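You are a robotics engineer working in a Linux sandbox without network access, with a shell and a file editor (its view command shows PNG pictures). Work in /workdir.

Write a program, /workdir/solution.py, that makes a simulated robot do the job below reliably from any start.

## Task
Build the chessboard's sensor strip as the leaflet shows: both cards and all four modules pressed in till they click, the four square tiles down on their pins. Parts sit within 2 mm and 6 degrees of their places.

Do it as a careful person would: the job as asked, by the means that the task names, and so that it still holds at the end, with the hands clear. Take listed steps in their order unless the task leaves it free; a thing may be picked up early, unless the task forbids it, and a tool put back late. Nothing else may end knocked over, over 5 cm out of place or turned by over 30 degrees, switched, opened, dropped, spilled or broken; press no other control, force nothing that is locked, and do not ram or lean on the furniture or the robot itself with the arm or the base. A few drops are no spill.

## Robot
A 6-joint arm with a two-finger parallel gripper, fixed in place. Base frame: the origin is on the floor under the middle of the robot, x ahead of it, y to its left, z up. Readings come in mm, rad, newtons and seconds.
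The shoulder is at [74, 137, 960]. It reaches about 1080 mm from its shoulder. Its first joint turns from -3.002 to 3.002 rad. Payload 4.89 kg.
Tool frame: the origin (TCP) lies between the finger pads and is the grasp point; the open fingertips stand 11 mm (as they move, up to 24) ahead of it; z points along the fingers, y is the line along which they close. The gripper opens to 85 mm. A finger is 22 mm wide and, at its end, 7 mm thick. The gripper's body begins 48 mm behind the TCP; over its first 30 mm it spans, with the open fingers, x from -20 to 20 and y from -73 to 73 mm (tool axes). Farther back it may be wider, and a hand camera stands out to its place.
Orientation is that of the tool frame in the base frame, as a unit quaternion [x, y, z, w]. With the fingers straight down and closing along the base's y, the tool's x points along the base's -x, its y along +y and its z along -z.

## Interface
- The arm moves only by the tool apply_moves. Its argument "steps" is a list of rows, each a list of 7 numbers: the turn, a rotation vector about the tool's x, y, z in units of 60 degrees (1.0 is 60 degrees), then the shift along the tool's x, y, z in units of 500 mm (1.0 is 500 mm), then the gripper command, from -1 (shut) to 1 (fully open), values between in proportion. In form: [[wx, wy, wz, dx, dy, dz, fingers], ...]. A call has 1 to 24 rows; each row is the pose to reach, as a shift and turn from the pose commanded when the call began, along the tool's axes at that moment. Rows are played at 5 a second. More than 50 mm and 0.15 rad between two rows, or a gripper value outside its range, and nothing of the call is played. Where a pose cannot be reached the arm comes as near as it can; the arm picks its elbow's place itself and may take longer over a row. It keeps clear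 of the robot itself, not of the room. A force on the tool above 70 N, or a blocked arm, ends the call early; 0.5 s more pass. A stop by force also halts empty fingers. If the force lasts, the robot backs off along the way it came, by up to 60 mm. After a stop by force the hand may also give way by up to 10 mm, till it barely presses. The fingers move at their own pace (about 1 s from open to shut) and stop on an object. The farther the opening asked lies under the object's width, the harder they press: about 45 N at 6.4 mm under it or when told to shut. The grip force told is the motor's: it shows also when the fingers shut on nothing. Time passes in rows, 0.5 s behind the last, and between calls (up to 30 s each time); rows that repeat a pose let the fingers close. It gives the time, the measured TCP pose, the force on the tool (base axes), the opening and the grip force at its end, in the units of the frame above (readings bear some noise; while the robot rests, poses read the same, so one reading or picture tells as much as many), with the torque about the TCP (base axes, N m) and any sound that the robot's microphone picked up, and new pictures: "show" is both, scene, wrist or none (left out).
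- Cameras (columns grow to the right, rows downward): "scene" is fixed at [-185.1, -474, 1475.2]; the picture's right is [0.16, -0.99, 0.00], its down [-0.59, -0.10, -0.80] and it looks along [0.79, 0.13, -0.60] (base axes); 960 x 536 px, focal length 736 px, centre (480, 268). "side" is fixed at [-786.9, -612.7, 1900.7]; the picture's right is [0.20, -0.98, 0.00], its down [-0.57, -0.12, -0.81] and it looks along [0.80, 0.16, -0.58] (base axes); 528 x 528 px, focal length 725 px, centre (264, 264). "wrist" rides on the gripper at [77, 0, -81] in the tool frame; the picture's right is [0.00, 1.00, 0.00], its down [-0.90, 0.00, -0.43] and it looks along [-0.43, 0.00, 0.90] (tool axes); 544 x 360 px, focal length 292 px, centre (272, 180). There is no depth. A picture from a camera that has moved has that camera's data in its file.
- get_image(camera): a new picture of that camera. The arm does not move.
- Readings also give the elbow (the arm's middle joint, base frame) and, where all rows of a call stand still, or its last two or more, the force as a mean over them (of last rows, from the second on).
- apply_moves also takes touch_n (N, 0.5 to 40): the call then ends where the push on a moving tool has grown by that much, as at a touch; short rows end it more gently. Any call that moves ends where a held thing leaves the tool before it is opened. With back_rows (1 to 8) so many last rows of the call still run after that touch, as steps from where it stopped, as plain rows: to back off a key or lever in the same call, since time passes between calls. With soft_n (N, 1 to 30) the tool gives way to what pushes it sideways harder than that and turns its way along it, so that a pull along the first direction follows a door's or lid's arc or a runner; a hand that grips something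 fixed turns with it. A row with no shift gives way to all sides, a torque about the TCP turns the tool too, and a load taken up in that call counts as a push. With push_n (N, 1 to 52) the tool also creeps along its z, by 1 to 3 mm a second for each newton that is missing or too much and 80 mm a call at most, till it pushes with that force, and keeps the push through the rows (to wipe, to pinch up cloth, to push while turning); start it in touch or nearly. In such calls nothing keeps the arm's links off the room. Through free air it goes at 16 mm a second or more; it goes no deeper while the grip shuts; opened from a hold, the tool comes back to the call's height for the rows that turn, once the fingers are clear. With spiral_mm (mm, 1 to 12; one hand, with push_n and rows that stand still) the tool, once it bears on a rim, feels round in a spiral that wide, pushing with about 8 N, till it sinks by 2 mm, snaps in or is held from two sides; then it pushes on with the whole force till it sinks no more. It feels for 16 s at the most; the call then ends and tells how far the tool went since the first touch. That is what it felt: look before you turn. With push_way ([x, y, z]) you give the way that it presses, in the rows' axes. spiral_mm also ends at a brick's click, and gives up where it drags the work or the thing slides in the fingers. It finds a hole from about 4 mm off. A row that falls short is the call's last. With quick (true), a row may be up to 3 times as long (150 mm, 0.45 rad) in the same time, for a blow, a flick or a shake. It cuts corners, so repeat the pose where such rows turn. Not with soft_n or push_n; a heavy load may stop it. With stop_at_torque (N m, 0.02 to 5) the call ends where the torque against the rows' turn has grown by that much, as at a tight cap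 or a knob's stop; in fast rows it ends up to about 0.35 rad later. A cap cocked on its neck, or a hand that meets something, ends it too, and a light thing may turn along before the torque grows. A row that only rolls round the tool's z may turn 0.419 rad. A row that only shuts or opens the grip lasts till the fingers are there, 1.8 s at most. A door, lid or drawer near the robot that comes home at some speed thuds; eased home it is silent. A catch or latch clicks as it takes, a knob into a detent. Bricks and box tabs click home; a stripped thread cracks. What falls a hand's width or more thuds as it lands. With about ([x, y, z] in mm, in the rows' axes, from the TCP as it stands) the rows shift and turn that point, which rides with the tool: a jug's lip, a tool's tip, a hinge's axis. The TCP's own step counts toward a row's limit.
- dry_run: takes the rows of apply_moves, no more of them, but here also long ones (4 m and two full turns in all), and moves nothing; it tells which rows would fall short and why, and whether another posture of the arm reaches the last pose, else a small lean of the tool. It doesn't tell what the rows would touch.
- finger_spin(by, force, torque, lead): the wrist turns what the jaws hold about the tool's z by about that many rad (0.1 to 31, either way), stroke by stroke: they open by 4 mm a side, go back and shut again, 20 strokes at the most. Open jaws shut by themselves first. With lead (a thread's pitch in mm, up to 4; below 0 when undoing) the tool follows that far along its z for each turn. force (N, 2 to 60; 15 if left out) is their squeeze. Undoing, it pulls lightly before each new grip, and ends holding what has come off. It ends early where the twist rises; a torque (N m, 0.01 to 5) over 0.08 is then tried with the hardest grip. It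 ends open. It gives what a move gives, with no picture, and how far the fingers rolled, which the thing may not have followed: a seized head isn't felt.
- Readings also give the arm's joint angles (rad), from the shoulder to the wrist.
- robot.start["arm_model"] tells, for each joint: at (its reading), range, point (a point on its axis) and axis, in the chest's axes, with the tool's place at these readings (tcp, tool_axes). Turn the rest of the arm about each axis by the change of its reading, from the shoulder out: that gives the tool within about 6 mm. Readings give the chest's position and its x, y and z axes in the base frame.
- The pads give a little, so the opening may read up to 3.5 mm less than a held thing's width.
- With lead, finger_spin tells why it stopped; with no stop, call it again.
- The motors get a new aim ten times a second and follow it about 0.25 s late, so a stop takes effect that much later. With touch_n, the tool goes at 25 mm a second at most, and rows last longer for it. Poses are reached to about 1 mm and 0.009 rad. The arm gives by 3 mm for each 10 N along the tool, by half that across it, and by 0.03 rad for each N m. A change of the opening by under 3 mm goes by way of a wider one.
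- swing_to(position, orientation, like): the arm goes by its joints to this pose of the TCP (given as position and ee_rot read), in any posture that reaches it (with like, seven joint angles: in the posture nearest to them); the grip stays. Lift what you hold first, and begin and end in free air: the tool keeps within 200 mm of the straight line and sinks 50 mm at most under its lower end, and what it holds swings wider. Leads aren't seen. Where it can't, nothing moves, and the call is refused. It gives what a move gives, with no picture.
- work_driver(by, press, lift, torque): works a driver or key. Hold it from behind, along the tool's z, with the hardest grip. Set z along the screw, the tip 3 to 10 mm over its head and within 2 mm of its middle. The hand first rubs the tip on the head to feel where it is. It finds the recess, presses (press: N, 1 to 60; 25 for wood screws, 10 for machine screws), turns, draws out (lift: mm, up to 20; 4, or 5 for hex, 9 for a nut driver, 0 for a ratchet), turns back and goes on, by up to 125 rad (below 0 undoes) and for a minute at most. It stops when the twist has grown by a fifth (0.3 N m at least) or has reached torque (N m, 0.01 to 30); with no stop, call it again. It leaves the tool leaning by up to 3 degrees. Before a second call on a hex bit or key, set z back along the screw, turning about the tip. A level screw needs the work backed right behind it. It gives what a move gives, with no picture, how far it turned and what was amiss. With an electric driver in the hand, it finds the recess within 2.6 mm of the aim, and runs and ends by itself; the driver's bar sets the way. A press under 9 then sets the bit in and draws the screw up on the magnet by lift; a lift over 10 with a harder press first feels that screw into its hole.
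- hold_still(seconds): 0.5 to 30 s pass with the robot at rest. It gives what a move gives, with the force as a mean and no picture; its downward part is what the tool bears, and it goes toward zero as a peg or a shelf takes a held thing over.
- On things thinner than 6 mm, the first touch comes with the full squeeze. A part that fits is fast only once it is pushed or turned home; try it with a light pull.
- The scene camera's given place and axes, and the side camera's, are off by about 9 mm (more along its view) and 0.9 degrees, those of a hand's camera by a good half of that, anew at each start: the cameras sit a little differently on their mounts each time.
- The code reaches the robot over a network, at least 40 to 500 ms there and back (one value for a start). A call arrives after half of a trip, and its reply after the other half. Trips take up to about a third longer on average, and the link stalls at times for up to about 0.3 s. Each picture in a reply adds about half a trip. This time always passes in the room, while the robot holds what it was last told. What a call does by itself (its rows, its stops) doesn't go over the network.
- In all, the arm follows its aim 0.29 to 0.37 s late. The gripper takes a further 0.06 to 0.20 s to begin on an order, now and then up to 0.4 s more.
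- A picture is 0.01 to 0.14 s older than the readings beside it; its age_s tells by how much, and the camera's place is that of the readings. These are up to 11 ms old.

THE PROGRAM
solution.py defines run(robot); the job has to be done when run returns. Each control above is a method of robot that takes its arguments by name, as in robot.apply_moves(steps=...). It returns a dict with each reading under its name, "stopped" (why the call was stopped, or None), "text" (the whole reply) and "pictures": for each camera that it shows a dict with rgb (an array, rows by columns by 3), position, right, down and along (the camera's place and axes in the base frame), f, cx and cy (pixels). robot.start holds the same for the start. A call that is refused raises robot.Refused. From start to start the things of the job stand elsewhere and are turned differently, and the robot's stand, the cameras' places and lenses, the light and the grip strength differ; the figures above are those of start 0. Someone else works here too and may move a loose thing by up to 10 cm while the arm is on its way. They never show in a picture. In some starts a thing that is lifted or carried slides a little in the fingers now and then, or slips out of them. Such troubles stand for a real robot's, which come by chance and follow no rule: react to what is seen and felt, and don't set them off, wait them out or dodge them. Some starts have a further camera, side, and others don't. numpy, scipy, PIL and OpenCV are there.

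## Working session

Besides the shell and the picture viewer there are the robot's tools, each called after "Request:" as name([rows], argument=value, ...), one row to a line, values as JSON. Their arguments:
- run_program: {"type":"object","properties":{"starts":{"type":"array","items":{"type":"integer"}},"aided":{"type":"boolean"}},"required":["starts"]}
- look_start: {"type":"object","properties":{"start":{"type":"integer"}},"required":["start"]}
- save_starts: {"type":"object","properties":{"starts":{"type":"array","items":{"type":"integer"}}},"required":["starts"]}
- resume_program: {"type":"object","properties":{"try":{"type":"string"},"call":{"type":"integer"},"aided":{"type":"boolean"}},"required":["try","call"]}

Start 0 reads:
clock: 0.0
position: [553.4, 85.9, 1100.9]
ee_rot: [0.0, 1.0, 0.0, 0.0]
contact_force: [-0.6, 0.6, -0.4]
torque: [0.02, 0.03, 0.04]
opening: 85.4
finger_force: 0.1
joint angles: [-0.098, -0.016, 0.0, 1.695, 1.679, 1.571, -0.098]
elbow: [55.1, 6.8, 1383.7]
chest position: [-0.0, -0.0, 960.0]
chest axes: [[1.0, -0.0002, 0.0], [0.0002, 1.0, 0.0], [0.0, 0.0, 1.0]]
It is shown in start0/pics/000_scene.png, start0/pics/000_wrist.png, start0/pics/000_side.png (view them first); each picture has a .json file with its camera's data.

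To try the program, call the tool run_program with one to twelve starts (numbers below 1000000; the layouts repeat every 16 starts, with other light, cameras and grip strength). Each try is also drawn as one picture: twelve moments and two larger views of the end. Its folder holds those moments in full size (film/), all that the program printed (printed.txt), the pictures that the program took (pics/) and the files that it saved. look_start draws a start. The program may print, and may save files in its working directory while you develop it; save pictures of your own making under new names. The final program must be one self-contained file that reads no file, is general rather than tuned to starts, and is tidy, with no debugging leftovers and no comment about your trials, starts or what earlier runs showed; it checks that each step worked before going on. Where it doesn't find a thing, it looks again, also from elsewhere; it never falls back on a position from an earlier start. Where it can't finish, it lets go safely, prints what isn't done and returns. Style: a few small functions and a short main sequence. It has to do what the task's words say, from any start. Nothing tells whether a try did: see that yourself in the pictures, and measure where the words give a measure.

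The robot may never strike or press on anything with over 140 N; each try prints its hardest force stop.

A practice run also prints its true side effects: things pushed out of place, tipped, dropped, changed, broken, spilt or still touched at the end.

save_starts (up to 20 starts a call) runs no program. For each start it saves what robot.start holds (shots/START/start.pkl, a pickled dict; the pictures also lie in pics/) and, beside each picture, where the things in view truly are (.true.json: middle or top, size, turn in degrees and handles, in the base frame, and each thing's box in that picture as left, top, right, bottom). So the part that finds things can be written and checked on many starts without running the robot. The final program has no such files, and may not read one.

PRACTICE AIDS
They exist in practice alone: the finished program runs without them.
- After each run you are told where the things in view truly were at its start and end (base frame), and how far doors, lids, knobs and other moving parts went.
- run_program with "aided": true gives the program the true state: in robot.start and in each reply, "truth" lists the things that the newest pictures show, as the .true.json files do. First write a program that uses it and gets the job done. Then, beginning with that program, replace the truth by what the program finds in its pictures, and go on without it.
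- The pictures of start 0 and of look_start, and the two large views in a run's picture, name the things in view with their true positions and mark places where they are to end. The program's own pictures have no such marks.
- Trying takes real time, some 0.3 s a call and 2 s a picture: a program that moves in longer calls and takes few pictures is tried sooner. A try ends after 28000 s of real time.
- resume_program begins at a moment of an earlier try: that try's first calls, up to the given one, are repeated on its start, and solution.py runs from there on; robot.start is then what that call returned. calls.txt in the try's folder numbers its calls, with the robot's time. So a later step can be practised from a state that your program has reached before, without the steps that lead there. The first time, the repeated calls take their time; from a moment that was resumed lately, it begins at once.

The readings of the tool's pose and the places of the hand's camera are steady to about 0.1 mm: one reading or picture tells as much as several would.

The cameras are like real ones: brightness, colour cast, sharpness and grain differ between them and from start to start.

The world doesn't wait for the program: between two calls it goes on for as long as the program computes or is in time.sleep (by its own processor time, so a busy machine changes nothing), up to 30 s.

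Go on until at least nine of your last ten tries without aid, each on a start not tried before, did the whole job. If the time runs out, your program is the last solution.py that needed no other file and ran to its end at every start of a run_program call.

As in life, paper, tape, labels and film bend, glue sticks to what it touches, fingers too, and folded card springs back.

```bash
cd /workdir; ls -laR . | head -50; nproc; free -g
```

```text
.:
total 16
drwxr-xr-x  4 agent agent 4096 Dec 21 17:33 .
drwxr-xr-x 22 root  root  4096 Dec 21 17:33 ..
drwxr-xr-x  2 agent agent 4096 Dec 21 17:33 pics
drwxr-xr-x  3 agent agent 4096 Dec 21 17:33 start0

./pics:
total 8
drwxr-xr-x 2 agent agent 4096 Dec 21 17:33 .
drwxr-xr-x 4 agent agent 4096 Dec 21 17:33 ..

./start0:
total 12
drwxr-xr-x 3 agent agent 4096 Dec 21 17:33 .
drwxr-xr-x 4 agent agent 4096 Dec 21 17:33 ..
drwxr-xr-x 2 agent agent 4096 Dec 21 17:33 pics

./start0/pics:
total 1212
drwxr-xr-x 2 agent agent   4096 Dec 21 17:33 .
drwxr-xr-x 3 agent agent   4096 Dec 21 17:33 ..
-rw-r--r-- 1 agent agent    197 Jan  1  1970 000_scene.json
-rw-r--r-- 1 agent agent 608821 Jan  1  1970 000_scene.png
-rw-r--r-- 1 agent agent    198 Jan  1  1970 000_side.json
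-rw-r--r-- 1 agent agent 370243 Jan  1  1970 000_side.png
-rw-r--r-- 1 agent agent    191 Jan  1  1970 000_wrist.json
-rw-r--r-- 1 agent agent 236941 Jan  1  1970 000_wrist.png
2
               total        used        free      shared  buff/cache   available
Mem:               3           0           3           0           0           3
Swap:              0           0           0
```

View /workdir/start0/pics/000_scene.png

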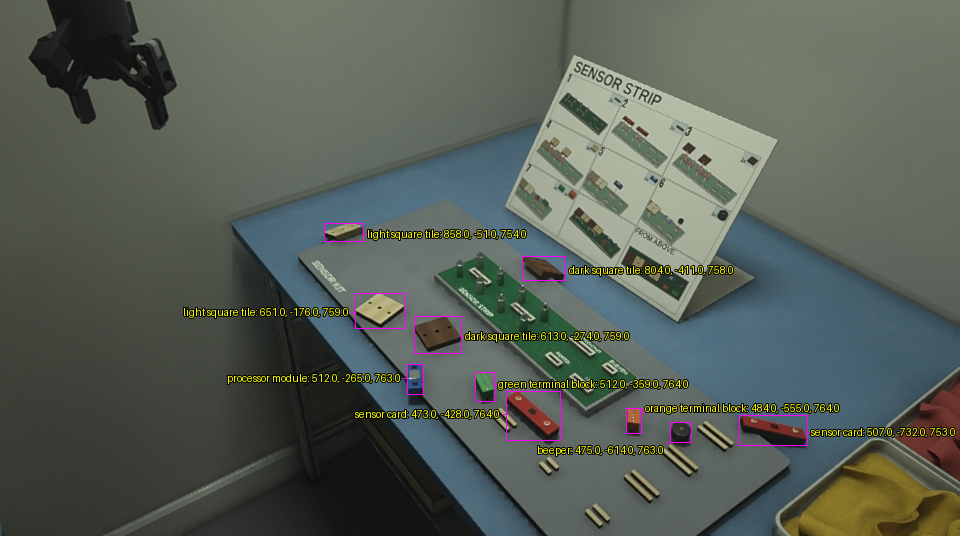

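View /workdir/start0/pics/000_wrist.png

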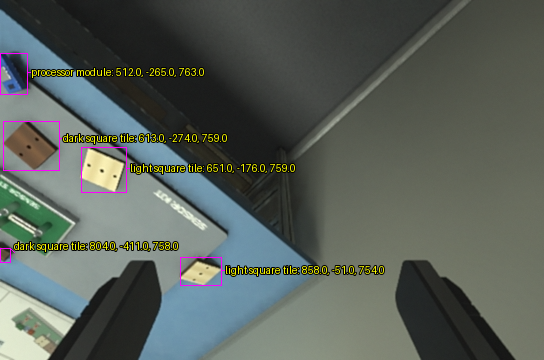

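View /workdir/start0/pics/000_side.png

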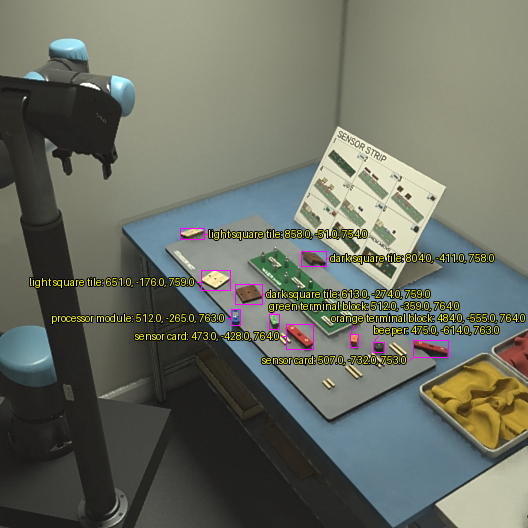

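Request:
save_starts(starts=[0,1,2,3,4,5,6,7,8,9,10,11,12,13,14,15])

```text
shots/0: start.pkl, pics/000_scene.true.json, pics/000_wrist.true.json, pics/000_side.true.json
shots/1: start.pkl, pics/000_scene.true.json, pics/000_wrist.true.json, pics/000_side.true.json
shots/2: start.pkl, pics/000_scene.true.json, pics/000_wrist.true.json, pics/000_side.true.json
shots/3: start.pkl, pics/000_scene.true.json, pics/000_wrist.true.json, pics/000_side.true.json
shots/4: start.pkl, pics/000_scene.true.json, pics/000_wrist.true.json, pics/000_side.true.json
shots/5: start.pkl, pics/000_scene.true.json, pics/000_wrist.true.json, pics/000_side.true.json
shots/6: start.pkl, pics/000_scene.true.json, pics/000_wrist.true.json, pics/000_side.true.json
shots/7: start.pkl, pics/000_scene.true.json, pics/000_wrist.true.json, pics/000_side.true.json
shots/8: start.pkl, pics/000_scene.true.json, pics/000_wrist.true.json, pics/000_side.true.json
shots/9: start.pkl, pics/000_scene.true.json, pics/000_wrist.true.json, pics/000_side.true.json
shots/10: start.pkl, pics/000_scene.true.json, pics/000_wrist.true.json, pics/000_side.true.json
shots/11: start.pkl, pics/000_scene.true.json, pics/000_wrist.true.json, pics/000_side.true.json
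shots/12: start.pkl, pics/000_scene.true.json, pics/000_wrist.true.json, pics/000_side.true.json
shots/13: start.pkl, pics/000_scene.true.json, pics/000_wrist.true.json, pics/000_side.true.json
shots/14: start.pkl, pics/000_scene.true.json, pics/000_wrist.true.json, pics/000_side.true.json
shots/15: start.pkl, pics/000_scene.true.json, pics/000_wrist.true.json, pics/000_side.true.json
```

```bash
cd /workdir; cat start0/pics/*.json; python3 -c "import cv2,scipy,numpy,sys;print(cv2.__version__,scipy.__version__,numpy.__version__,sys.version)"; pip list 2>/dev/null
```

```text
{"position": [-185.1, -474.0, 1475.2], "right": [0.1643, -0.9864, 0.0], "down": [-0.5872, -0.0978, -0.8035], "along": [0.7926, 0.132, -0.5953], "f": 736.3, "cx": 480.0, "cy": 268.0, "age_s": 0.048}{"position": [-786.9, -612.7, 1900.7], "right": [0.1982, -0.9802, 0.0], "down": [-0.5708, -0.1154, -0.8129], "along": [0.7968, 0.1611, -0.5824], "f": 725.3, "cx": 264.0, "cy": 264.0, "age_s": 0.034}{"position": [477.2, 85.6, 1182.7], "right": [-0.0002, 1.0, -0.001], "down": [0.902, 0.0006, 0.4317], "along": [0.4317, -0.0008, -0.902], "f": 292.0, "cx": 272.0, "cy": 180.0, "age_s": 0.055}4.12.0 1.16.1 2.3.5 3.13.15 (main, Aug  5 2026, 12:25:43) [GCC 15.3.0]
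```

```bash
cd /workdir; ls -R shots | head -30; python3 - <<'E'
import pickle,json
d=pickle.load(open('shots/0/start.pkl','rb'))
for k,v in d.items():
    if k!='pictures': print(k,':',v)
for k,v in d['pictures'].items(): print(k,{a:(b.shape if a=='rgb' else b) for a,b in v.items()})
print(json.dumps(json.load(open('shots/0/pics/000_scene.true.json'))))
E
```

```text
shots:
0
1
10
11
12
13
14
15
2
3
4
5
6
7
8
9

shots/0:
pics
start.pkl

shots/0/pics:
000_scene.json
000_scene.png
000_scene.true.json
000_side.json
000_side.png
000_side.true.json
000_wrist.json
stopped : None
text : clock: 0.0
position: [553.4, 85.9, 1100.9]
ee_rot: [0.0, 1.0, 0.0, 0.0]
contact_force: [-0.6, 0.6, -0.4]
torque: [0.02, 0.03, 0.04]
opening: 85.4
finger_force: 0.1
joint angles: [-0.098, -0.016, 0.0, 1.695, 1.679, 1.571, -0.098]
elbow: [55.1, 6.8, 1383.7]
chest position: [-0.0, -0.0, 960.0]
chest axes: [[1.0, -0.0002, 0.0], [0.0002, 1.0, 0.0], [0.0, 0.0, 1.0]]
clock : 0.0
position : [553.4, 85.9, 1100.9]
ee_rot : [0.0, 1.0, 0.0, 0.0]
contact_force : [-0.6, 0.6, -0.4]
torque : [0.02, 0.03, 0.04]
opening : 85.4
finger_force : 0.1
joint angles : [-0.098, -0.016, 0.0, 1.695, 1.679, 1.571, -0.098]
elbow : [55.1, 6.8, 1383.7]
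chest position : [-0.0, -0.0, 960.0]
chest axes : [[1.0, -0.0002, 0.0], [0.0002, 1.0, 0.0], [0.0, 0.0, 1.0]]
arm_model : {'at': [-0.09809, -0.01623, 0.0, 1.69489, 1.67901, 1.57132, -0.09809], 'range': [[-2.96706, 2.96706], [-1.65806, 1.95477], [0.0, 0.0], [0.03491, 2.86234], [-1.15192, 4.76475], [-2.96706, 2.96706], [-3.05433, 3.05433]], 'point': [[60.0, 0.0, 0.0], [73.5, 137.3, 0.0], [73.5, 137.3, 0.0], [53.8, 7.6, 424.9], [441.6, -30.5, 382.8], [454.1, 95.9, 382.8], [553.6, 86.0, 282.8]], 'axis': [[0.0, 0.0, 1.0], [0.098, 0.9952, 0.0], [0.0, 0.0, 0.0], [0.098, 0.9952, 0.0], [-0.098, -0.9952, 0.0], [-0.9952, 0.098, -0.0005], [0.0004, -0.0005, -1.0]], 'slides': [False, False, False, False, False, False, False], 'tcp': [553.7, 85.9, 140.8], 'tool_axes': [[-1.0, 0.0, -0.0004], [0.0, 1.0, -0.0005], [0.0004, -0.0005, -1.0]]}
scene {'position': array([-185.1, -474. , 1475.2]), 'right': array([ 0.1643, -0.9864,  0.    ]), 'down': array([-0.5872, -0.0978, -0.8035]), 'along': array([ 0.7926,  0.132 , -0.5953]), 'f': 736.3, 'cx': 480.0, 'cy': 268.0, 'age_s': 0.048, 'rgb': (536, 960, 3)}
wrist {'position': array([ 477.2,   85.6, 1182.7]), 'right': array([-2.e-04,  1.e+00, -1.e-03]), 'down': array([9.020e-01, 6.000e-04, 4.317e-01]), 'along': array([ 4.317e-01, -8.000e-04, -9.020e-01]), 'f': 292.0, 'cx': 272.0, 'cy': 180.0, 'age_s': 0.055, 'rgb': (360, 544, 3)}
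side {'position': array([-786.9, -612.7, 1900.7]), 'right': array([ 0.1982, -0.9802,  0.    ]), 'down': array([-0.5708, -0.1154, -0.8129]), 'along': array([ 0.7968,  0.1611, -0.5824]), 'f': 725.3, 'cx': 264.0, 'cy': 264.0, 'age_s': 0.034, 'rgb': (528, 528, 3)}
{"time_s": 0.0, "things": [{"name": "dark square tile", "centre": [804.0, -411.0, 758.0], "size": [53.0, 53.0, 10.0], "yaw": -49.0, "tilt": 29, "foot_top_z": [740.0, 776.0], "box": [522, 256, 565, 280]}, {"name": "light square tile", "centre": [858.0, -51.0, 754.0], "size": [53.0, 53.0, 10.0], "yaw": 46.0, "tilt": 20, "foot_top_z": [740.0, 768.0], "box": [324, 223, 363, 241]}, {"name": "dark square tile", "centre": [613.0, -274.0, 759.0], "size": [53.0, 53.0, 10.0], "yaw": 36.0, "tilt": 0, "foot_top_z": [754.0, 764.0], "box": [414, 316, 461, 353]}, {"name": "light square tile", "centre": [651.0, -176.0, 759.0], "size": [53.0, 53.0, 10.0], "yaw": -28.0, "tilt": 0, "foot_top_z": [754.0, 764.0], "box": [355, 293, 404, 328]}, {"name": "sensor card", "centre": [507.0, -732.0, 753.0], "size": [80.0, 20.0, 20.0], "yaw": 91.0, "tilt": 14, "foot_top_z": [735.0, 771.0], "box": [739, 415, 807, 445]}, {"name": "sensor card", "centre": [473.0, -428.0, 764.0], "size": [80.0, 20.0, 20.0], "yaw": -132.0, "tilt": 0, "foot_top_z": [754.0, 773.0], "box": [506, 391, 560, 440]}, {"name": "processor module", "centre": [512.0, -265.0, 763.0], "size": [46.0, 20.0, 19.0], "yaw": 15.0, "tilt": 0, "foot_top_z": [754.0, 773.0], "box": [407, 364, 423, 394]}, {"name": "beeper", "centre": [475.0, -614.0, 763.0], "size": [24.0, 24.0, 18.0], "yaw": -64.0, "tilt": 0, "foot_top_z": [754.0, 772.0], "box": [670, 422, 691, 442]}, {"name": "orange terminal block", "centre": [484.0, -555.0, 764.0], "size": [24.0, 16.0, 21.0], "yaw": 177.0, "tilt": 0, "foot_top_z":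 [754.0, 775.0], "box": [626, 408, 641, 433]}, {"name": "green terminal block", "centre": [512.0, -359.0, 764.0], "size": [34.0, 16.0, 21.0], "yaw": -152.0, "tilt": 0, "foot_top_z": [754.0, 775.0], "box": [475, 372, 494, 401]}]}
```

```bash
cd /workdir; python3 - <<'E'
import pickle,json,cv2,numpy as np
ims=[]
for s in range(16):
    d=pickle.load(open(f'shots/{s}/start.pkl','rb'))
    print(s,d['position'],d['ee_rot'],d['chest position'],d['joint angles'],list(d['pictures']), d['pictures']['scene']['rgb'].shape, d['pictures']['scene']['position'], d['pictures']['scene']['f'],d['pictures']['wrist']['f'])
    for t in json.load(open(f'shots/{s}/pics/000_scene.true.json'))['things']:
        print('    ',t['name'],t['centre'],t['size'],t['yaw'],t['tilt'],t['foot_top_z'], [k for k in t if k not in ('name','centre','size','yaw','tilt','foot_top_z','box')])
    ims.append(d['pictures']['scene']['rgb'][:,:,::-1])
for k in range(4):
    a=ims[4*k:4*k+4]
    cv2.imwrite(f'pics/sheet{k}.png',np.vstack([np.hstack(a[:2]),np.hstack(a[2:])]))
E
```

```text
0 [553.4, 85.9, 1100.9] [0.0, 1.0, 0.0, 0.0] [-0.0, -0.0, 960.0] [-0.098, -0.016, 0.0, 1.695, 1.679, 1.571, -0.098] ['scene', 'wrist', 'side'] (536, 960, 3) [-185.1 -474.  1475.2] 736.3 292.0
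     dark square tile [804.0, -411.0, 758.0] [53.0, 53.0, 10.0] -49.0 29 [740.0, 776.0] []
     light square tile [858.0, -51.0, 754.0] [53.0, 53.0, 10.0] 46.0 20 [740.0, 768.0] []
     dark square tile [613.0, -274.0, 759.0] [53.0, 53.0, 10.0] 36.0 0 [754.0, 764.0] []
     light square tile [651.0, -176.0, 759.0] [53.0, 53.0, 10.0] -28.0 0 [754.0, 764.0] []
     sensor card [507.0, -732.0, 753.0] [80.0, 20.0, 20.0] 91.0 14 [735.0, 771.0] []
     sensor card [473.0, -428.0, 764.0] [80.0, 20.0, 20.0] -132.0 0 [754.0, 773.0] []
     processor module [512.0, -265.0, 763.0] [46.0, 20.0, 19.0] 15.0 0 [754.0, 773.0] []
     beeper [475.0, -614.0, 763.0] [24.0, 24.0, 18.0] -64.0 0 [754.0, 772.0] []
     orange terminal block [484.0, -555.0, 764.0] [24.0, 16.0, 21.0] 177.0 0 [754.0, 775.0] []
     green terminal block [512.0, -359.0, 764.0] [34.0, 16.0, 21.0] -152.0 0 [754.0, 775.0] []
1 [431.5, -242.9, 1062.6] [0.0, 1.0, 0.0, 0.0] [-0.0, -0.2, 960.0] [-0.887, -0.145, 0.0, 1.911, 1.766, 1.571, -0.887] ['scene', 'wrist', 'side'] (536, 960, 3) [-144.2 -433.4 1452.2] 680.7 292.0
     dark square tile [894.0, -117.0, 759.0] [53.0, 53.0, 10.0] 80.0 0 [754.0, 764.0] []
     light square tile [881.0, -238.0, 752.0] [53.0, 53.0, 10.0] -74.0 15 [740.0, 764.0] []
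     dark square tile [420.0, -259.0, 759.0] [53.0, 53.0, 10.0] -89.0 0 [754.0, 764.0] []
     light square tile [595.0, -73.0, 759.0] [53.0, 53.0, 10.0] 109.0 0 [754.0, 764.0] []
     sensor card [450.0, -584.0, 764.0] [80.0, 20.0, 20.0] 0.0 2 [753.0, 775.0] []
     sensor card [615.0, -465.0, 761.0] [80.0, 20.0, 20.0] -57.0 35 [735.0, 786.0] []
     processor module [286.0, -494.0, 763.0] [46.0, 20.0, 19.0] -106.0 0 [754.0, 773.0] []
     beeper [645.0, -390.0, 763.0] [24.0, 24.0, 18.0] -37.0 0 [754.0, 772.0] []
     orange terminal block [395.0, -378.0, 764.0] [24.0, 16.0, 21.0] 86.0 0 [754.0, 775.0] []
     green terminal block [566.0, -172.0, 764.0] [34.0, 16.0, 21.0] 63.0 0 [754.0, 775.0] []
     sensor kit board [549.0, -301.0, 750.0] [760.0, 310.0, 21.0] -135.0 0 [740.0, 761.0] []
     strip carrier [581.0, -332.0, 778.0] [360.0, 100.0, 48.0] -135.0 0 [754.0, 802.0] []
2 [435.7, -327.8, 1021.0] [0.0, 1.0, 0.0, 0.0] [0.0, 0.0, 959.9] [-0.99, 0.017, 0.0, 1.869, 1.887, 1.571, -0.99] ['scene', 'wrist', 'side'] (536, 960, 3) [-320.3 -360.6 1380.4] 656.3 292.0
     dark square tile [520.0, -189.0, 759.0] [53.0, 53.0, 10.0] -46.0 0 [754.0, 764.0] []
     light square tile [546.0, -37.0, 759.0] [53.0, 53.0, 10.0] -16.0 0 [754.0, 764.0] []
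     dark square tile [728.0, -146.0, 759.0] [53.0, 53.0, 10.0] -154.0 0 [754.0, 764.0] []
     light square tile [793.0, -32.0, 759.0] [53.0, 53.0, 10.0] -153.0 0 [754.0, 764.0] []
     sensor card [156.0, -372.0, 751.0] [80.0, 20.0, 20.0] -159.0 24 [735.0, 768.0] []
     sensor card [216.0, -317.0, 749.0] [80.0, 20.0, 20.0] 42.0 34 [735.0, 762.0] []
     processor module [313.0, -378.0, 763.0] [46.0, 20.0, 19.0] -54.0 0 [754.0, 773.0] []
     beeper [393.0, -255.0, 763.0] [24.0, 24.0, 18.0] -89.0 0 [754.0, 772.0] []
     orange terminal block [212.0, -458.0, 764.0] [24.0, 16.0, 21.0] -66.0 0 [754.0, 775.0] []
     green terminal block [345.0, -161.0, 748.0] [34.0, 16.0, 21.0] 158.0 90 [740.0, 756.0] []
     strip carrier [546.0, -297.0, 778.0] [360.0, 100.0, 48.0] -135.0 0 [754.0, 802.0] []
     sensor kit board [514.0, -265.0, 750.0] [760.0, 310.0, 21.0] -135.0 0 [740.0, 761.0] []
     sensor strip leaflet [689.0, -554.0, 873.0] [420.0, 193.0, 265.0] -136.0 0 [740.0, 1005.0] []
3 [330.2, -315.7, 1034.1] [0.0, 1.0, -0.001, 0.0] [-0.1, -0.0, 959.9] [-1.19, -0.202, 0.0, 2.033, 1.831, 1.573, -1.192] ['scene', 'wrist', 'side'] (536, 960, 3) [ 596.4  241.7 1513.6] 631.1 292.0
     dark square tile [673.0, -192.0, 759.0] [53.0, 53.0, 10.0] -56.0 0 [754.0, 764.0] []
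     light square tile [751.0, -554.0, 753.0] [53.0, 53.0, 10.0] -44.0 19 [740.0, 767.0] []
     dark square tile [815.0, -236.0, 759.0] [53.0, 53.0, 10.0] -170.0 0 [754.0, 764.0] []
     light square tile [622.0, -293.0, 759.0] [53.0, 53.0, 10.0] -83.0 0 [754.0, 764.0] []
     sensor card [575.0, -743.0, 750.0] [80.0, 20.0, 20.0] 37.0 0 [740.0, 759.0] []
     sensor card [319.0, -552.0, 764.0] [80.0, 20.0, 20.0] -29.0 0 [754.0, 773.0] []
     processor module [429.0, -397.0, 758.0] [46.0, 20.0, 19.0] -44.0 32 [737.0, 778.0] []
     beeper [391.0, -589.0, 763.0] [24.0, 24.0, 18.0] -98.0 0 [754.0, 772.0] []
     orange terminal block [370.0, -692.0, 748.0] [24.0, 16.0, 21.0] -8.0 90 [740.0, 756.0] []
     green terminal block [463.0, -330.0, 750.0] [34.0, 16.0, 21.0] -119.0 0 [740.0, 761.0] []
     sensor kit board [655.0, -407.0, 750.0] [760.0, 310.0, 21.0] -135.0 0 [740.0, 761.0] []
4 [286.6, -452.6, 1092.4] [0.0, 1.0, 0.0, 0.0] [-0.1, 0.1, 960.0] [-1.374, -0.002, 0.0, 1.702, 1.7, 1.571, -1.374] ['scene', 'wrist', 'side'] (536, 960, 3) [-201.4 -302.3 1378.6] 688.1 292.0
     dark square tile [1006.0, -141.0, 757.0] [53.0, 53.0, 10.0] 163.0 21 [740.0, 774.0] []
     light square tile [818.0, -94.0, 759.0] [53.0, 53.0, 10.0] -26.0 0 [754.0, 764.0] []
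     dark square tile [608.0, -145.0, 755.0] [53.0, 53.0, 10.0] -60.0 18 [740.0, 769.0] []
     light square tile [702.0, -63.0, 757.0] [53.0, 53.0, 10.0] 160.0 21 [740.0, 774.0] []
     sensor card [557.0, -289.0, 764.0] [80.0, 20.0, 20.0] -170.0 0 [754.0, 773.0] []
     sensor card [329.0, -507.0, 764.0] [80.0, 20.0, 20.0] -17.0 0 [754.0, 773.0] []
     processor module [467.0, -674.0, 763.0] [46.0, 20.0, 19.0] -175.0 0 [754.0, 773.0] []
     beeper [637.0, -247.0, 763.0] [24.0, 24.0, 18.0] -69.0 0 [754.0, 772.0] []
     orange terminal block [450.0, -288.0, 748.0] [24.0, 16.0, 21.0] 11.0 90 [740.0, 756.0] []
     green terminal block [525.0, -405.0, 764.0] [34.0, 16.0, 21.0] 96.0 0 [754.0, 775.0] []
5 [368.6, -381.4, 1061.9] [0.0, 1.0, 0.0, 0.0] [-0.1, 0.1, 959.8] [-1.168, -0.028, 0.0, 1.806, 1.778, 1.571, -1.168] ['scene', 'wrist', 'side'] (536, 960, 3) [ 553.3  329.1 1601. ] 708.5 292.0
     dark square tile [762.0, -110.0, 759.0] [53.0, 53.0, 10.0] -143.0 0 [754.0, 764.0] []
     light square tile [608.0, -191.0, 759.0] [53.0, 53.0, 10.0] 105.0 0 [754.0, 764.0] []
     dark square tile [910.0, -238.0, 756.0] [53.0, 53.0, 10.0] -134.0 27 [740.0, 773.0] []
     light square tile [935.0, -43.0, 753.0] [53.0, 53.0, 10.0] 110.0 14 [740.0, 766.0] []
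     sensor card [472.0, -383.0, 764.0] [80.0, 20.0, 20.0] 38.0 0 [754.0, 773.0] []
     sensor card [547.0, -621.0, 750.0] [80.0, 20.0, 20.0] 45.0 90 [740.0, 760.0] []
     processor module [565.0, -532.0, 763.0] [46.0, 20.0, 19.0] 134.0 0 [754.0, 773.0] []
     beeper [377.0, -276.0, 749.0] [24.0, 24.0, 18.0] 57.0 0 [740.0, 758.0] []
     orange terminal block [260.0, -503.0, 750.0] [24.0, 16.0, 21.0] 112.0 0 [740.0, 761.0] []
     green terminal block [802.0, -390.0, 750.0] [34.0, 16.0, 21.0] 52.0 0 [740.0, 761.0] []
     sensor kit board [620.0, -301.0, 750.0] [760.0, 310.0, 21.0] -135.0 0 [740.0, 761.0] []
     strip carrier [652.0, -332.0, 778.0] [360.0, 100.0, 48.0] -135.0 0 [754.0, 802.0] []
6 [593.0, -220.5, 1101.1] [0.0, 1.0, 0.0, 0.0] [0.1, -0.1, 960.2] [-0.627, 0.168, 0.0, 1.496, 1.662, 1.571, -0.627] ['scene', 'wrist', 'side'] (536, 960, 3) [  -3.1 -526.5 1564.9] 527.6 292.0
     dark square tile [672.0, -238.0, 759.0] [53.0, 53.0, 10.0] -137.0 0 [754.0, 764.0] []
     light square tile [759.0, -128.0, 759.0] [53.0, 53.0, 10.0] 30.0 0 [754.0, 764.0] []
     dark square tile [1025.0, -266.0, 756.0] [53.0, 53.0, 10.0] 153.0 22 [740.0, 773.0] []
     light square tile [919.0, -95.0, 759.0] [53.0, 53.0, 10.0] 53.0 0 [754.0, 764.0] []
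     sensor card [557.0, -357.0, 764.0] [80.0, 20.0, 20.0] 6.0 0 [754.0, 773.0] []
     sensor card [740.0, -521.0, 764.0] [80.0, 20.0, 20.0] -104.0 0 [754.0, 773.0] []
     processor module [347.0, -586.0, 757.0] [46.0, 20.0, 19.0] -135.0 28 [738.0, 776.0] []
     beeper [606.0, -726.0, 749.0] [24.0, 24.0, 18.0] 168.0 0 [740.0, 758.0] []
     orange terminal block [383.0, -537.0, 764.0] [24.0, 16.0, 21.0] -31.0 0 [754.0, 775.0] []
     green terminal block [462.0, -341.0, 750.0] [34.0, 16.0, 21.0] -22.0 0 [740.0, 761.0] []
     sensor kit board [691.0, -371.0, 750.0] [760.0, 310.0, 21.0] -135.0 0 [740.0, 761.0] []
     strip carrier [723.0, -403.0, 778.0] [360.0, 100.0, 48.0] -135.0 0 [754.0, 802.0] []
7 [254.4, -413.9, 1031.2] [0.0, 1.0, 0.0, 0.0] [-0.3, 0.0, 959.8] [-1.429, -0.093, 0.0, 1.948, 1.855, 1.571, -1.429] ['scene', 'wrist', 'side'] (536, 960, 3) [-170.7 -614.4 1478.2] 715.6 292.0
     dark square tile [685.0, -74.0, 759.0] [53.0, 53.0, 10.0] 86.0 0 [754.0, 764.0] []
     light square tile [883.0, -42.0, 745.0] [53.0, 53.0, 10.0] 125.0 0 [740.0, 750.0] []
     dark square tile [407.0, -227.0, 759.0] [53.0, 53.0, 10.0] 123.0 0 [754.0, 764.0] []
     light square tile [775.0, 54.0, 752.0] [53.0, 53.0, 10.0] 78.0 12 [740.0, 765.0] []
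     sensor card [210.0, -560.0, 750.0] [80.0, 20.0, 20.0] 141.0 180 [740.0, 759.0] []
     sensor card [366.0, -611.0, 764.0] [80.0, 20.0, 20.0] -37.0 0 [754.0, 773.0] []
     processor module [421.0, -540.0, 763.0] [46.0, 20.0, 19.0] 18.0 0 [754.0, 773.0] []
     beeper [409.0, -470.0, 763.0] [24.0, 24.0, 18.0] 56.0 0 [754.0, 772.0] []
     orange terminal block [307.0, -407.0, 764.0] [24.0, 16.0, 21.0] 90.0 0 [754.0, 775.0] []
     green terminal block [303.0, -222.0, 750.0] [34.0, 16.0, 21.0] 112.0 0 [740.0, 761.0] []
     sensor kit board [514.0, -265.0, 750.0] [760.0, 310.0, 21.0] -135.0 0 [740.0, 761.0] []
     strip carrier [546.0, -297.0, 778.0] [360.0, 100.0, 48.0] -135.0 0 [754.0, 802.0] []Traceback (most recent call last):
  File "<stdin>", line 7, in <module>
KeyError: 'size'
```

```bash
cd /workdir; python3 - <<'E'
import pickle,json,cv2,numpy as np
ims=[]
for s in range(16):
    d=pickle.load(open(f'shots/{s}/start.pkl','rb'))
    if s>=7:
      print(s,d['position'],d['ee_rot'],d['chest position'],d['joint angles'],list(d['pictures']), d['pictures']['scene']['rgb'].shape, d['pictures']['scene']['position'], d['pictures']['scene']['f'],d['pictures']['wrist']['f'])
      for t in json.load(open(f'shots/{s}/pics/000_scene.true.json'))['things']:
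        if 'size' not in t: print('   ',t); continue
        print('    ',t['name'],t['centre'],t['yaw'],t['tilt'],t['foot_top_z'], [k for k in t if k not in ('name','centre','size','yaw','tilt','foot_top_z','box')])
    ims.append(d['pictures']['scene']['rgb'][:,:,::-1])
for k in range(4):
    a=ims[4*k:4*k+4]
    cv2.imwrite(f'pics/sheet{k}.png',np.vstack([np.hstack(a[:2]),np.hstack(a[2:])]))
E
```

```text
7 [254.4, -413.9, 1031.2] [0.0, 1.0, 0.0, 0.0] [-0.3, 0.0, 959.8] [-1.429, -0.093, 0.0, 1.948, 1.855, 1.571, -1.429] ['scene', 'wrist', 'side'] (536, 960, 3) [-170.7 -614.4 1478.2] 715.6 292.0
     dark square tile [685.0, -74.0, 759.0] 86.0 0 [754.0, 764.0] []
     light square tile [883.0, -42.0, 745.0] 125.0 0 [740.0, 750.0] []
     dark square tile [407.0, -227.0, 759.0] 123.0 0 [754.0, 764.0] []
     light square tile [775.0, 54.0, 752.0] 78.0 12 [740.0, 765.0] []
     sensor card [210.0, -560.0, 750.0] 141.0 180 [740.0, 759.0] []
     sensor card [366.0, -611.0, 764.0] -37.0 0 [754.0, 773.0] []
     processor module [421.0, -540.0, 763.0] 18.0 0 [754.0, 773.0] []
     beeper [409.0, -470.0, 763.0] 56.0 0 [754.0, 772.0] []
     orange terminal block [307.0, -407.0, 764.0] 90.0 0 [754.0, 775.0] []
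     green terminal block [303.0, -222.0, 750.0] 112.0 0 [740.0, 761.0] []
     sensor kit board [514.0, -265.0, 750.0] -135.0 0 [740.0, 761.0] []
     strip carrier [546.0, -297.0, 778.0] -135.0 0 [754.0, 802.0] []
    {'name': 'yellow duster', 'centre': [252.0, -748.0, 756.0], 'corners': [[264.0, -612.0, 745.0], [123.0, -756.0, 756.0], [251.0, -891.0, 745.0], [401.0, -748.0, 745.0]], 'top_z': 788.0, 'box': [654, 412, 885, 536]}
     wash dish [256.0, -750.0, 753.0] -135.0 0 [740.0, 766.0] []
8 [87.3, -499.0, 1005.9] [0.001, 1.0, 0.0, 0.0] [-0.1, -0.0, 960.0] [-1.787, 0.033, 0.0, 1.894, 1.929, 1.571, -1.787] ['scene', 'wrist', 'side'] (536, 960, 3) [ 405.5 -957.9 1594. ] 512.1 292.0
     dark square tile [793.0, -229.0, 759.0] 160.0 0 [754.0, 764.0] []
     light square tile [898.0, -136.0, 745.0] -31.0 0 [740.0, 750.0] []
     dark square tile [789.0, -52.0, 754.0] 151.0 17 [740.0, 769.0] []
     light square tile [749.0, -402.0, 756.0] -45.0 25 [740.0, 771.0] []
     sensor card [403.0, -594.0, 764.0] 101.0 0 [754.0, 773.0] []
     sensor card [227.0, -582.0, 764.0] -107.0 0 [754.0, 773.0] []
     processor module [466.0, -701.0, 749.0] 23.0 0 [740.0, 759.0] []
     beeper [517.0, -347.0, 763.0] 31.0 0 [754.0, 772.0] []
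     orange terminal block [240.0, -487.0, 764.0] -27.0 0 [754.0, 775.0] []
     green terminal block [380.0, -340.0, 764.0] -145.0 0 [754.0, 775.0] []
9 [133.2, -544.6, 1095.3] [0.0, 1.0, 0.0, 0.0] [-0.0, -0.2, 959.9] [-1.682, 0.103, 0.0, 1.585, 1.688, 1.571, -1.682] ['scene', 'wrist', 'side'] (536, 960, 3) [ 512.1  134.1 1620.5] 543.3 292.0
     dark square tile [640.0, -440.0, 756.0] 162.0 20 [740.0, 773.0] []
     light square tile [696.0, -228.0, 759.0] 54.0 0 [754.0, 764.0] []
     dark square tile [523.0, -180.0, 759.0] 81.0 0 [754.0, 764.0] []
     light square tile [634.0, -92.0, 759.0] 139.0 0 [754.0, 764.0] []
     sensor card [377.0, -332.0, 764.0] 98.0 0 [754.0, 773.0] []
     sensor card [235.0, -409.0, 764.0] -72.0 0 [754.0, 773.0] []
     processor module [250.0, -525.0, 763.0] 26.0 0 [754.0, 773.0] []
     beeper [163.0, -447.0, 749.0] 167.0 0 [740.0, 758.0] []
     orange terminal block [133.0, -584.0, 750.0] -159.0 0 [740.0, 761.0] []
     green terminal block [494.0, -306.0, 764.0] -125.0 0 [754.0, 775.0] []
10 [554.4, 81.4, 1027.7] [0.0, 1.0, 0.0, 0.0] [-0.1, -0.0, 960.0] [-0.106, 0.019, 0.0, 1.85, 1.869, 1.571, -0.106] ['scene', 'wrist', 'side'] (536, 960, 3) [-149.2 -420.  1529.5] 612.6 292.0
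     dark square tile [980.0, -248.0, 755.0] -54.0 20 [740.0, 770.0] []
     light square tile [808.0, -484.0, 756.0] 135.0 26 [740.0, 772.0] []
     dark square tile [879.0, -412.0, 757.0] -158.0 20 [740.0, 773.0] []
     light square tile [715.0, -183.0, 759.0] -35.0 0 [754.0, 764.0] []
     sensor card [519.0, -771.0, 761.0] -68.0 32 [735.0, 787.0] []
     sensor card [309.0, -694.0, 753.0] -92.0 14 [735.0, 772.0] []
     processor module [543.0, -431.0, 763.0] -169.0 0 [754.0, 773.0] []
     beeper [469.0, -348.0, 749.0] -41.0 0 [740.0, 758.0] []
     orange terminal block [621.0, -656.0, 764.0] -28.0 0 [754.0, 775.0] []
     green terminal block [589.0, -264.0, 764.0] 48.0 0 [754.0, 775.0] []
11 [386.9, -255.2, 1078.7] [0.0, 1.0, 0.0, 0.0] [0.1, 0.1, 960.1] [-0.991, -0.229, 0.0, 1.936, 1.707, 1.571, -0.991] ['scene', 'wrist', 'side'] (536, 960, 3) [-130.5 -536.3 1606.9] 576.6 292.0
     dark square tile [726.0, -362.0, 755.0] -101.0 16 [740.0, 770.0] []
     light square tile [528.0, -233.0, 759.0] -107.0 0 [754.0, 764.0] []
     dark square tile [462.0, -308.0, 759.0] -155.0 0 [754.0, 764.0] []
     light square tile [677.0, -23.0, 757.0] -180.0 19 [740.0, 774.0] []
     sensor card [427.0, -615.0, 764.0] -48.0 0 [754.0, 773.0] []
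     sensor card [347.0, -441.0, 764.0] -157.0 0 [754.0, 773.0] []
     processor module [192.0, -414.0, 749.0] 38.0 0 [740.0, 759.0] []
     beeper [417.0, -260.0, 763.0] -139.0 0 [754.0, 772.0] []
     orange terminal block [276.0, -360.0, 764.0] -168.0 0 [754.0, 775.0] []
     green terminal block [163.0, -634.0, 750.0] 48.0 0 [740.0, 761.0] []
     sensor kit board [479.0, -371.0, 750.0] -135.0 0 [740.0, 761.0] []
     strip carrier [511.0, -403.0, 778.0] -135.0 0 [754.0, 802.0] []
12 [558.3, 212.5, 1092.3] [0.0, 1.0, 0.0, 0.0] [0.2, -0.1, 960.0] [0.154, 0.084, 0.0, 1.613, 1.696, 1.571, 0.154] ['scene', 'wrist', 'side'] (536, 960, 3) [-331.8 -710.4 1703.2] 736.3 292.0
     dark square tile [774.0, -57.0, 759.0] 38.0 0 [754.0, 764.0] []
     light square tile [902.0, 18.0, 745.0] -154.0 0 [740.0, 750.0] []
     dark square tile [640.0, -110.0, 759.0] -71.0 0 [754.0, 764.0] []
     light square tile [971.0, -63.0, 745.0] 59.0 0 [740.0, 750.0] []
     sensor card [391.0, -530.0, 764.0] 39.0 0 [754.0, 773.0] []
     sensor card [542.0, -660.0, 750.0] -25.0 0 [740.0, 759.0] []
     processor module [573.0, -255.0, 763.0] 51.0 0 [754.0, 773.0] []
     beeper [363.0, -318.0, 749.0] -91.0 0 [740.0, 758.0] []
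     orange terminal block [489.0, -237.0, 764.0] -51.0 0 [754.0, 775.0] []
     green terminal block [725.0, -127.0, 764.0] 84.0 0 [754.0, 775.0] []
13 [237.0, -401.7, 1037.4] [0.0, 1.0, 0.0, 0.0] [-0.1, 0.1, 960.1] [-1.466, -0.143, 0.0, 1.976, 1.831, 1.571, -1.466] ['scene', 'wrist', 'side'] (536, 960, 3) [ 572.5  293.1 1678.7] 695.7 292.0
     dark square tile [907.0, -146.0, 759.0] 66.0 0 [754.0, 764.0] []
     light square tile [616.0, -73.0, 755.0] 135.0 24 [740.0, 771.0] []
     dark square tile [791.0, -146.0, 759.0] 53.0 0 [754.0, 764.0] []
     light square tile [532.0, -250.0, 759.0] 180.0 0 [754.0, 764.0] []
     sensor card [282.0, -374.0, 749.0] -154.0 34 [735.0, 762.0] []
     sensor card [211.0, -454.0, 750.0] -143.0 90 [740.0, 760.0] []
     processor module [585.0, -590.0, 749.0] -59.0 0 [740.0, 759.0] []
     beeper [430.0, -700.0, 763.0] -161.0 0 [754.0, 772.0] []
     orange terminal block [379.0, -443.0, 764.0] -74.0 0 [754.0, 775.0] []
     green terminal block [571.0, -155.0, 764.0] -64.0 0 [754.0, 775.0] []
14 [386.5, -314.5, 1075.6] [0.0, 1.0, 0.0, 0.0] [0.0, 0.0, 960.0] [-1.066, -0.126, 0.0, 1.861, 1.735, 1.571, -1.066] ['scene', 'wrist', 'side'] (536, 960, 3) [ 105.3 -721.1 1686.6] 502.8 292.0
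     dark square tile [818.0, -57.0, 745.0] -124.0 0 [740.0, 750.0] []
     light square tile [684.0, -122.0, 759.0] 89.0 0 [754.0, 764.0] []
     dark square tile [388.0, -301.0, 759.0] 137.0 0 [754.0, 764.0] []
     light square tile [470.0, -202.0, 759.0] 178.0 0 [754.0, 764.0] []
     sensor card [618.0, -483.0, 749.0] 40.0 34 [735.0, 762.0] []
     sensor card [406.0, -709.0, 750.0] 30.0 0 [740.0, 759.0] []
     processor module [506.0, -549.0, 763.0] 73.0 0 [754.0, 773.0] []
     beeper [418.0, -544.0, 763.0] 30.0 0 [754.0, 772.0] []
     orange terminal block [203.0, -469.0, 764.0] -157.0 0 [754.0, 775.0] []
     green terminal block [325.0, -362.0, 764.0] -83.0 0 [754.0, 775.0] []
     sensor kit board [514.0, -336.0, 750.0] -135.0 0 [740.0, 761.0] []
     strip carrier [546.0, -368.0, 778.0] -135.0 0 [754.0, 802.0] []
15 [421.9, -231.4, 1041.3] [0.0, 1.0, 0.0, 0.0] [-0.1, 0.1, 959.9] [-0.887, -0.171, 0.0, 1.988, 1.817, 1.571, -0.887] ['scene', 'wrist', 'side'] (536, 960, 3) [ 531.8  290.6 1616.2] 677.9 292.0
     dark square tile [954.0, -134.0, 754.0] 128.0 20 [740.0, 769.0] []
     light square tile [622.0, -28.0, 759.0] 41.0 0 [754.0, 764.0] []
     dark square tile [749.0, -69.0, 759.0] 170.0 0 [754.0, 764.0] []
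     light square tile [551.0, -199.0, 759.0] -42.0 0 [754.0, 764.0] []
     sensor card [676.0, -417.0, 750.0] 36.0 0 [740.0, 759.0] []
     sensor card [412.0, -342.0, 764.0] 132.0 0 [754.0, 773.0] []
     processor module [561.0, -478.0, 763.0] -94.0 0 [754.0, 773.0] []
     beeper [295.0, -491.0, 763.0] 47.0 0 [754.0, 772.0] []
     orange terminal block [439.0, -221.0, 764.0] -126.0 0 [754.0, 775.0] []
     green terminal block [555.0, -576.0, 750.0] 149.0 0 [740.0, 761.0] []
     sensor kit board [585.0, -265.0, 750.0] -135.0 0 [740.0, 761.0] []
     strip carrier [617.0, -297.0, 778.0] -135.0 0 [754.0, 802.0] []
```

View /workdir/pics/sheet0.png

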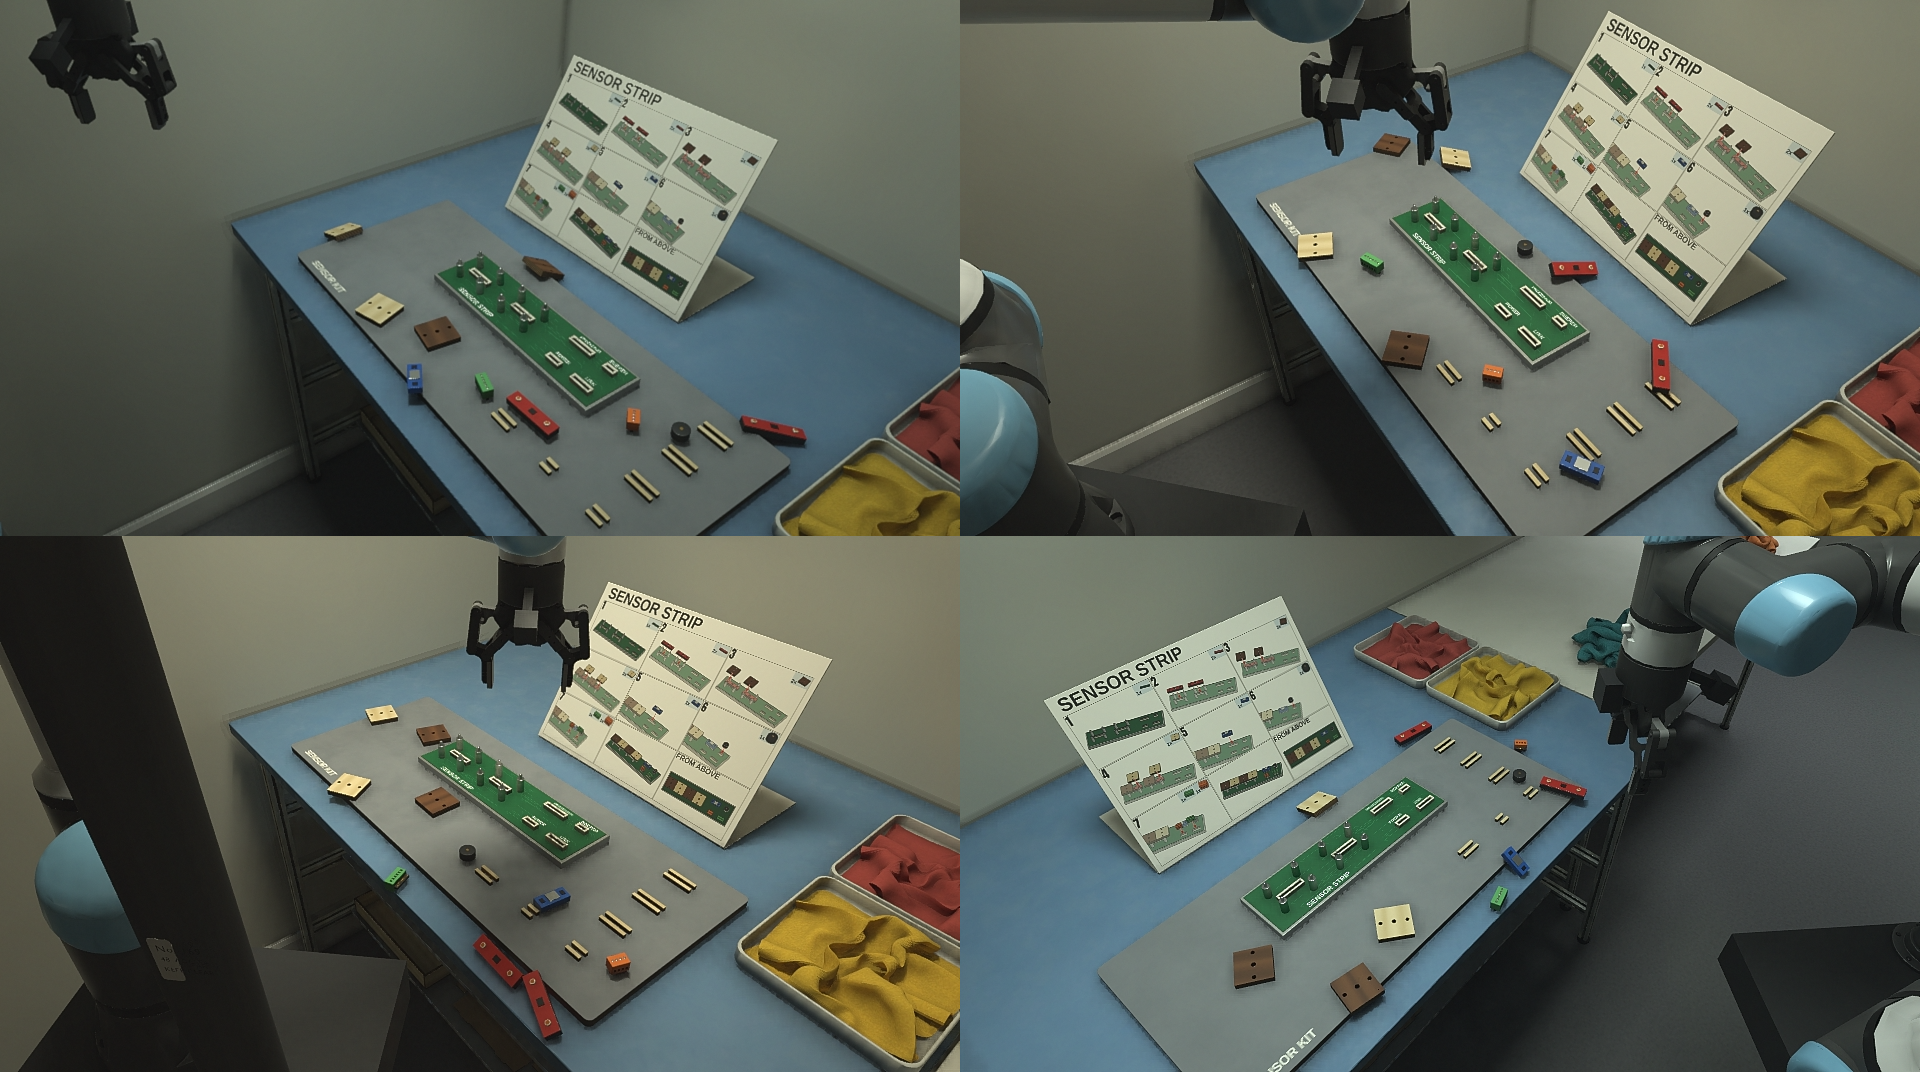

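View /workdir/pics/sheet1.png

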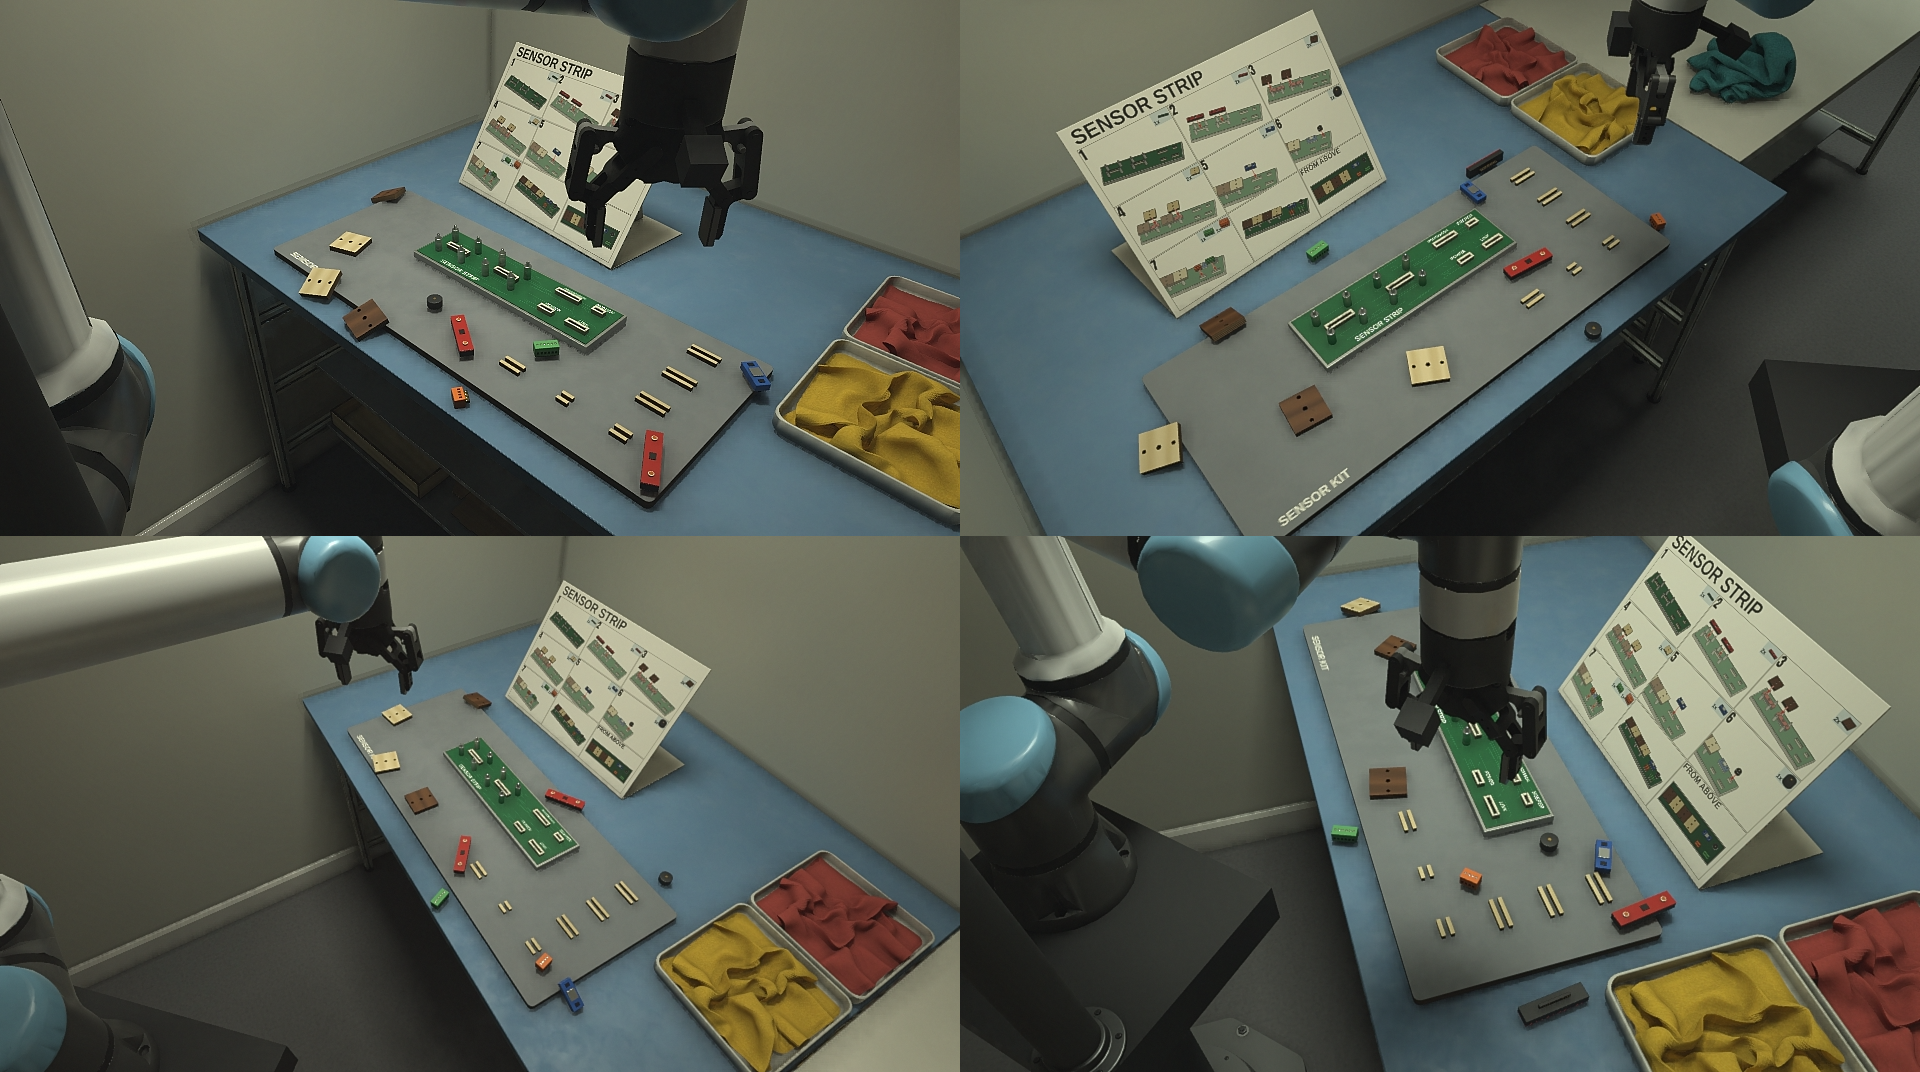

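Request:
look_start(start=1)

```text
clock: 0.0
position: [431.5, -242.9, 1062.6]
ee_rot: [0.0, 1.0, 0.0, 0.0]
contact_force: [0.3, 0.1, 0.1]
torque: [0.0, 0.03, 0.02]
opening: 85.3
finger_force: 0.1
joint angles: [-0.887, -0.145, 0.0, 1.911, 1.766, 1.571, -0.887]
elbow: [28.3, 50.4, 1381.5]
chest position: [-0.0, -0.2, 960.0]
chest axes: [[1.0, 0.0, 0.0], [0.0, 1.0, 0.0], [0.0, 0.0, 1.0]]
pictures: runs/002_start1/pics/000_scene.png, runs/002_start1/pics/000_wrist.png, runs/002_start1/pics/000_side.png
```

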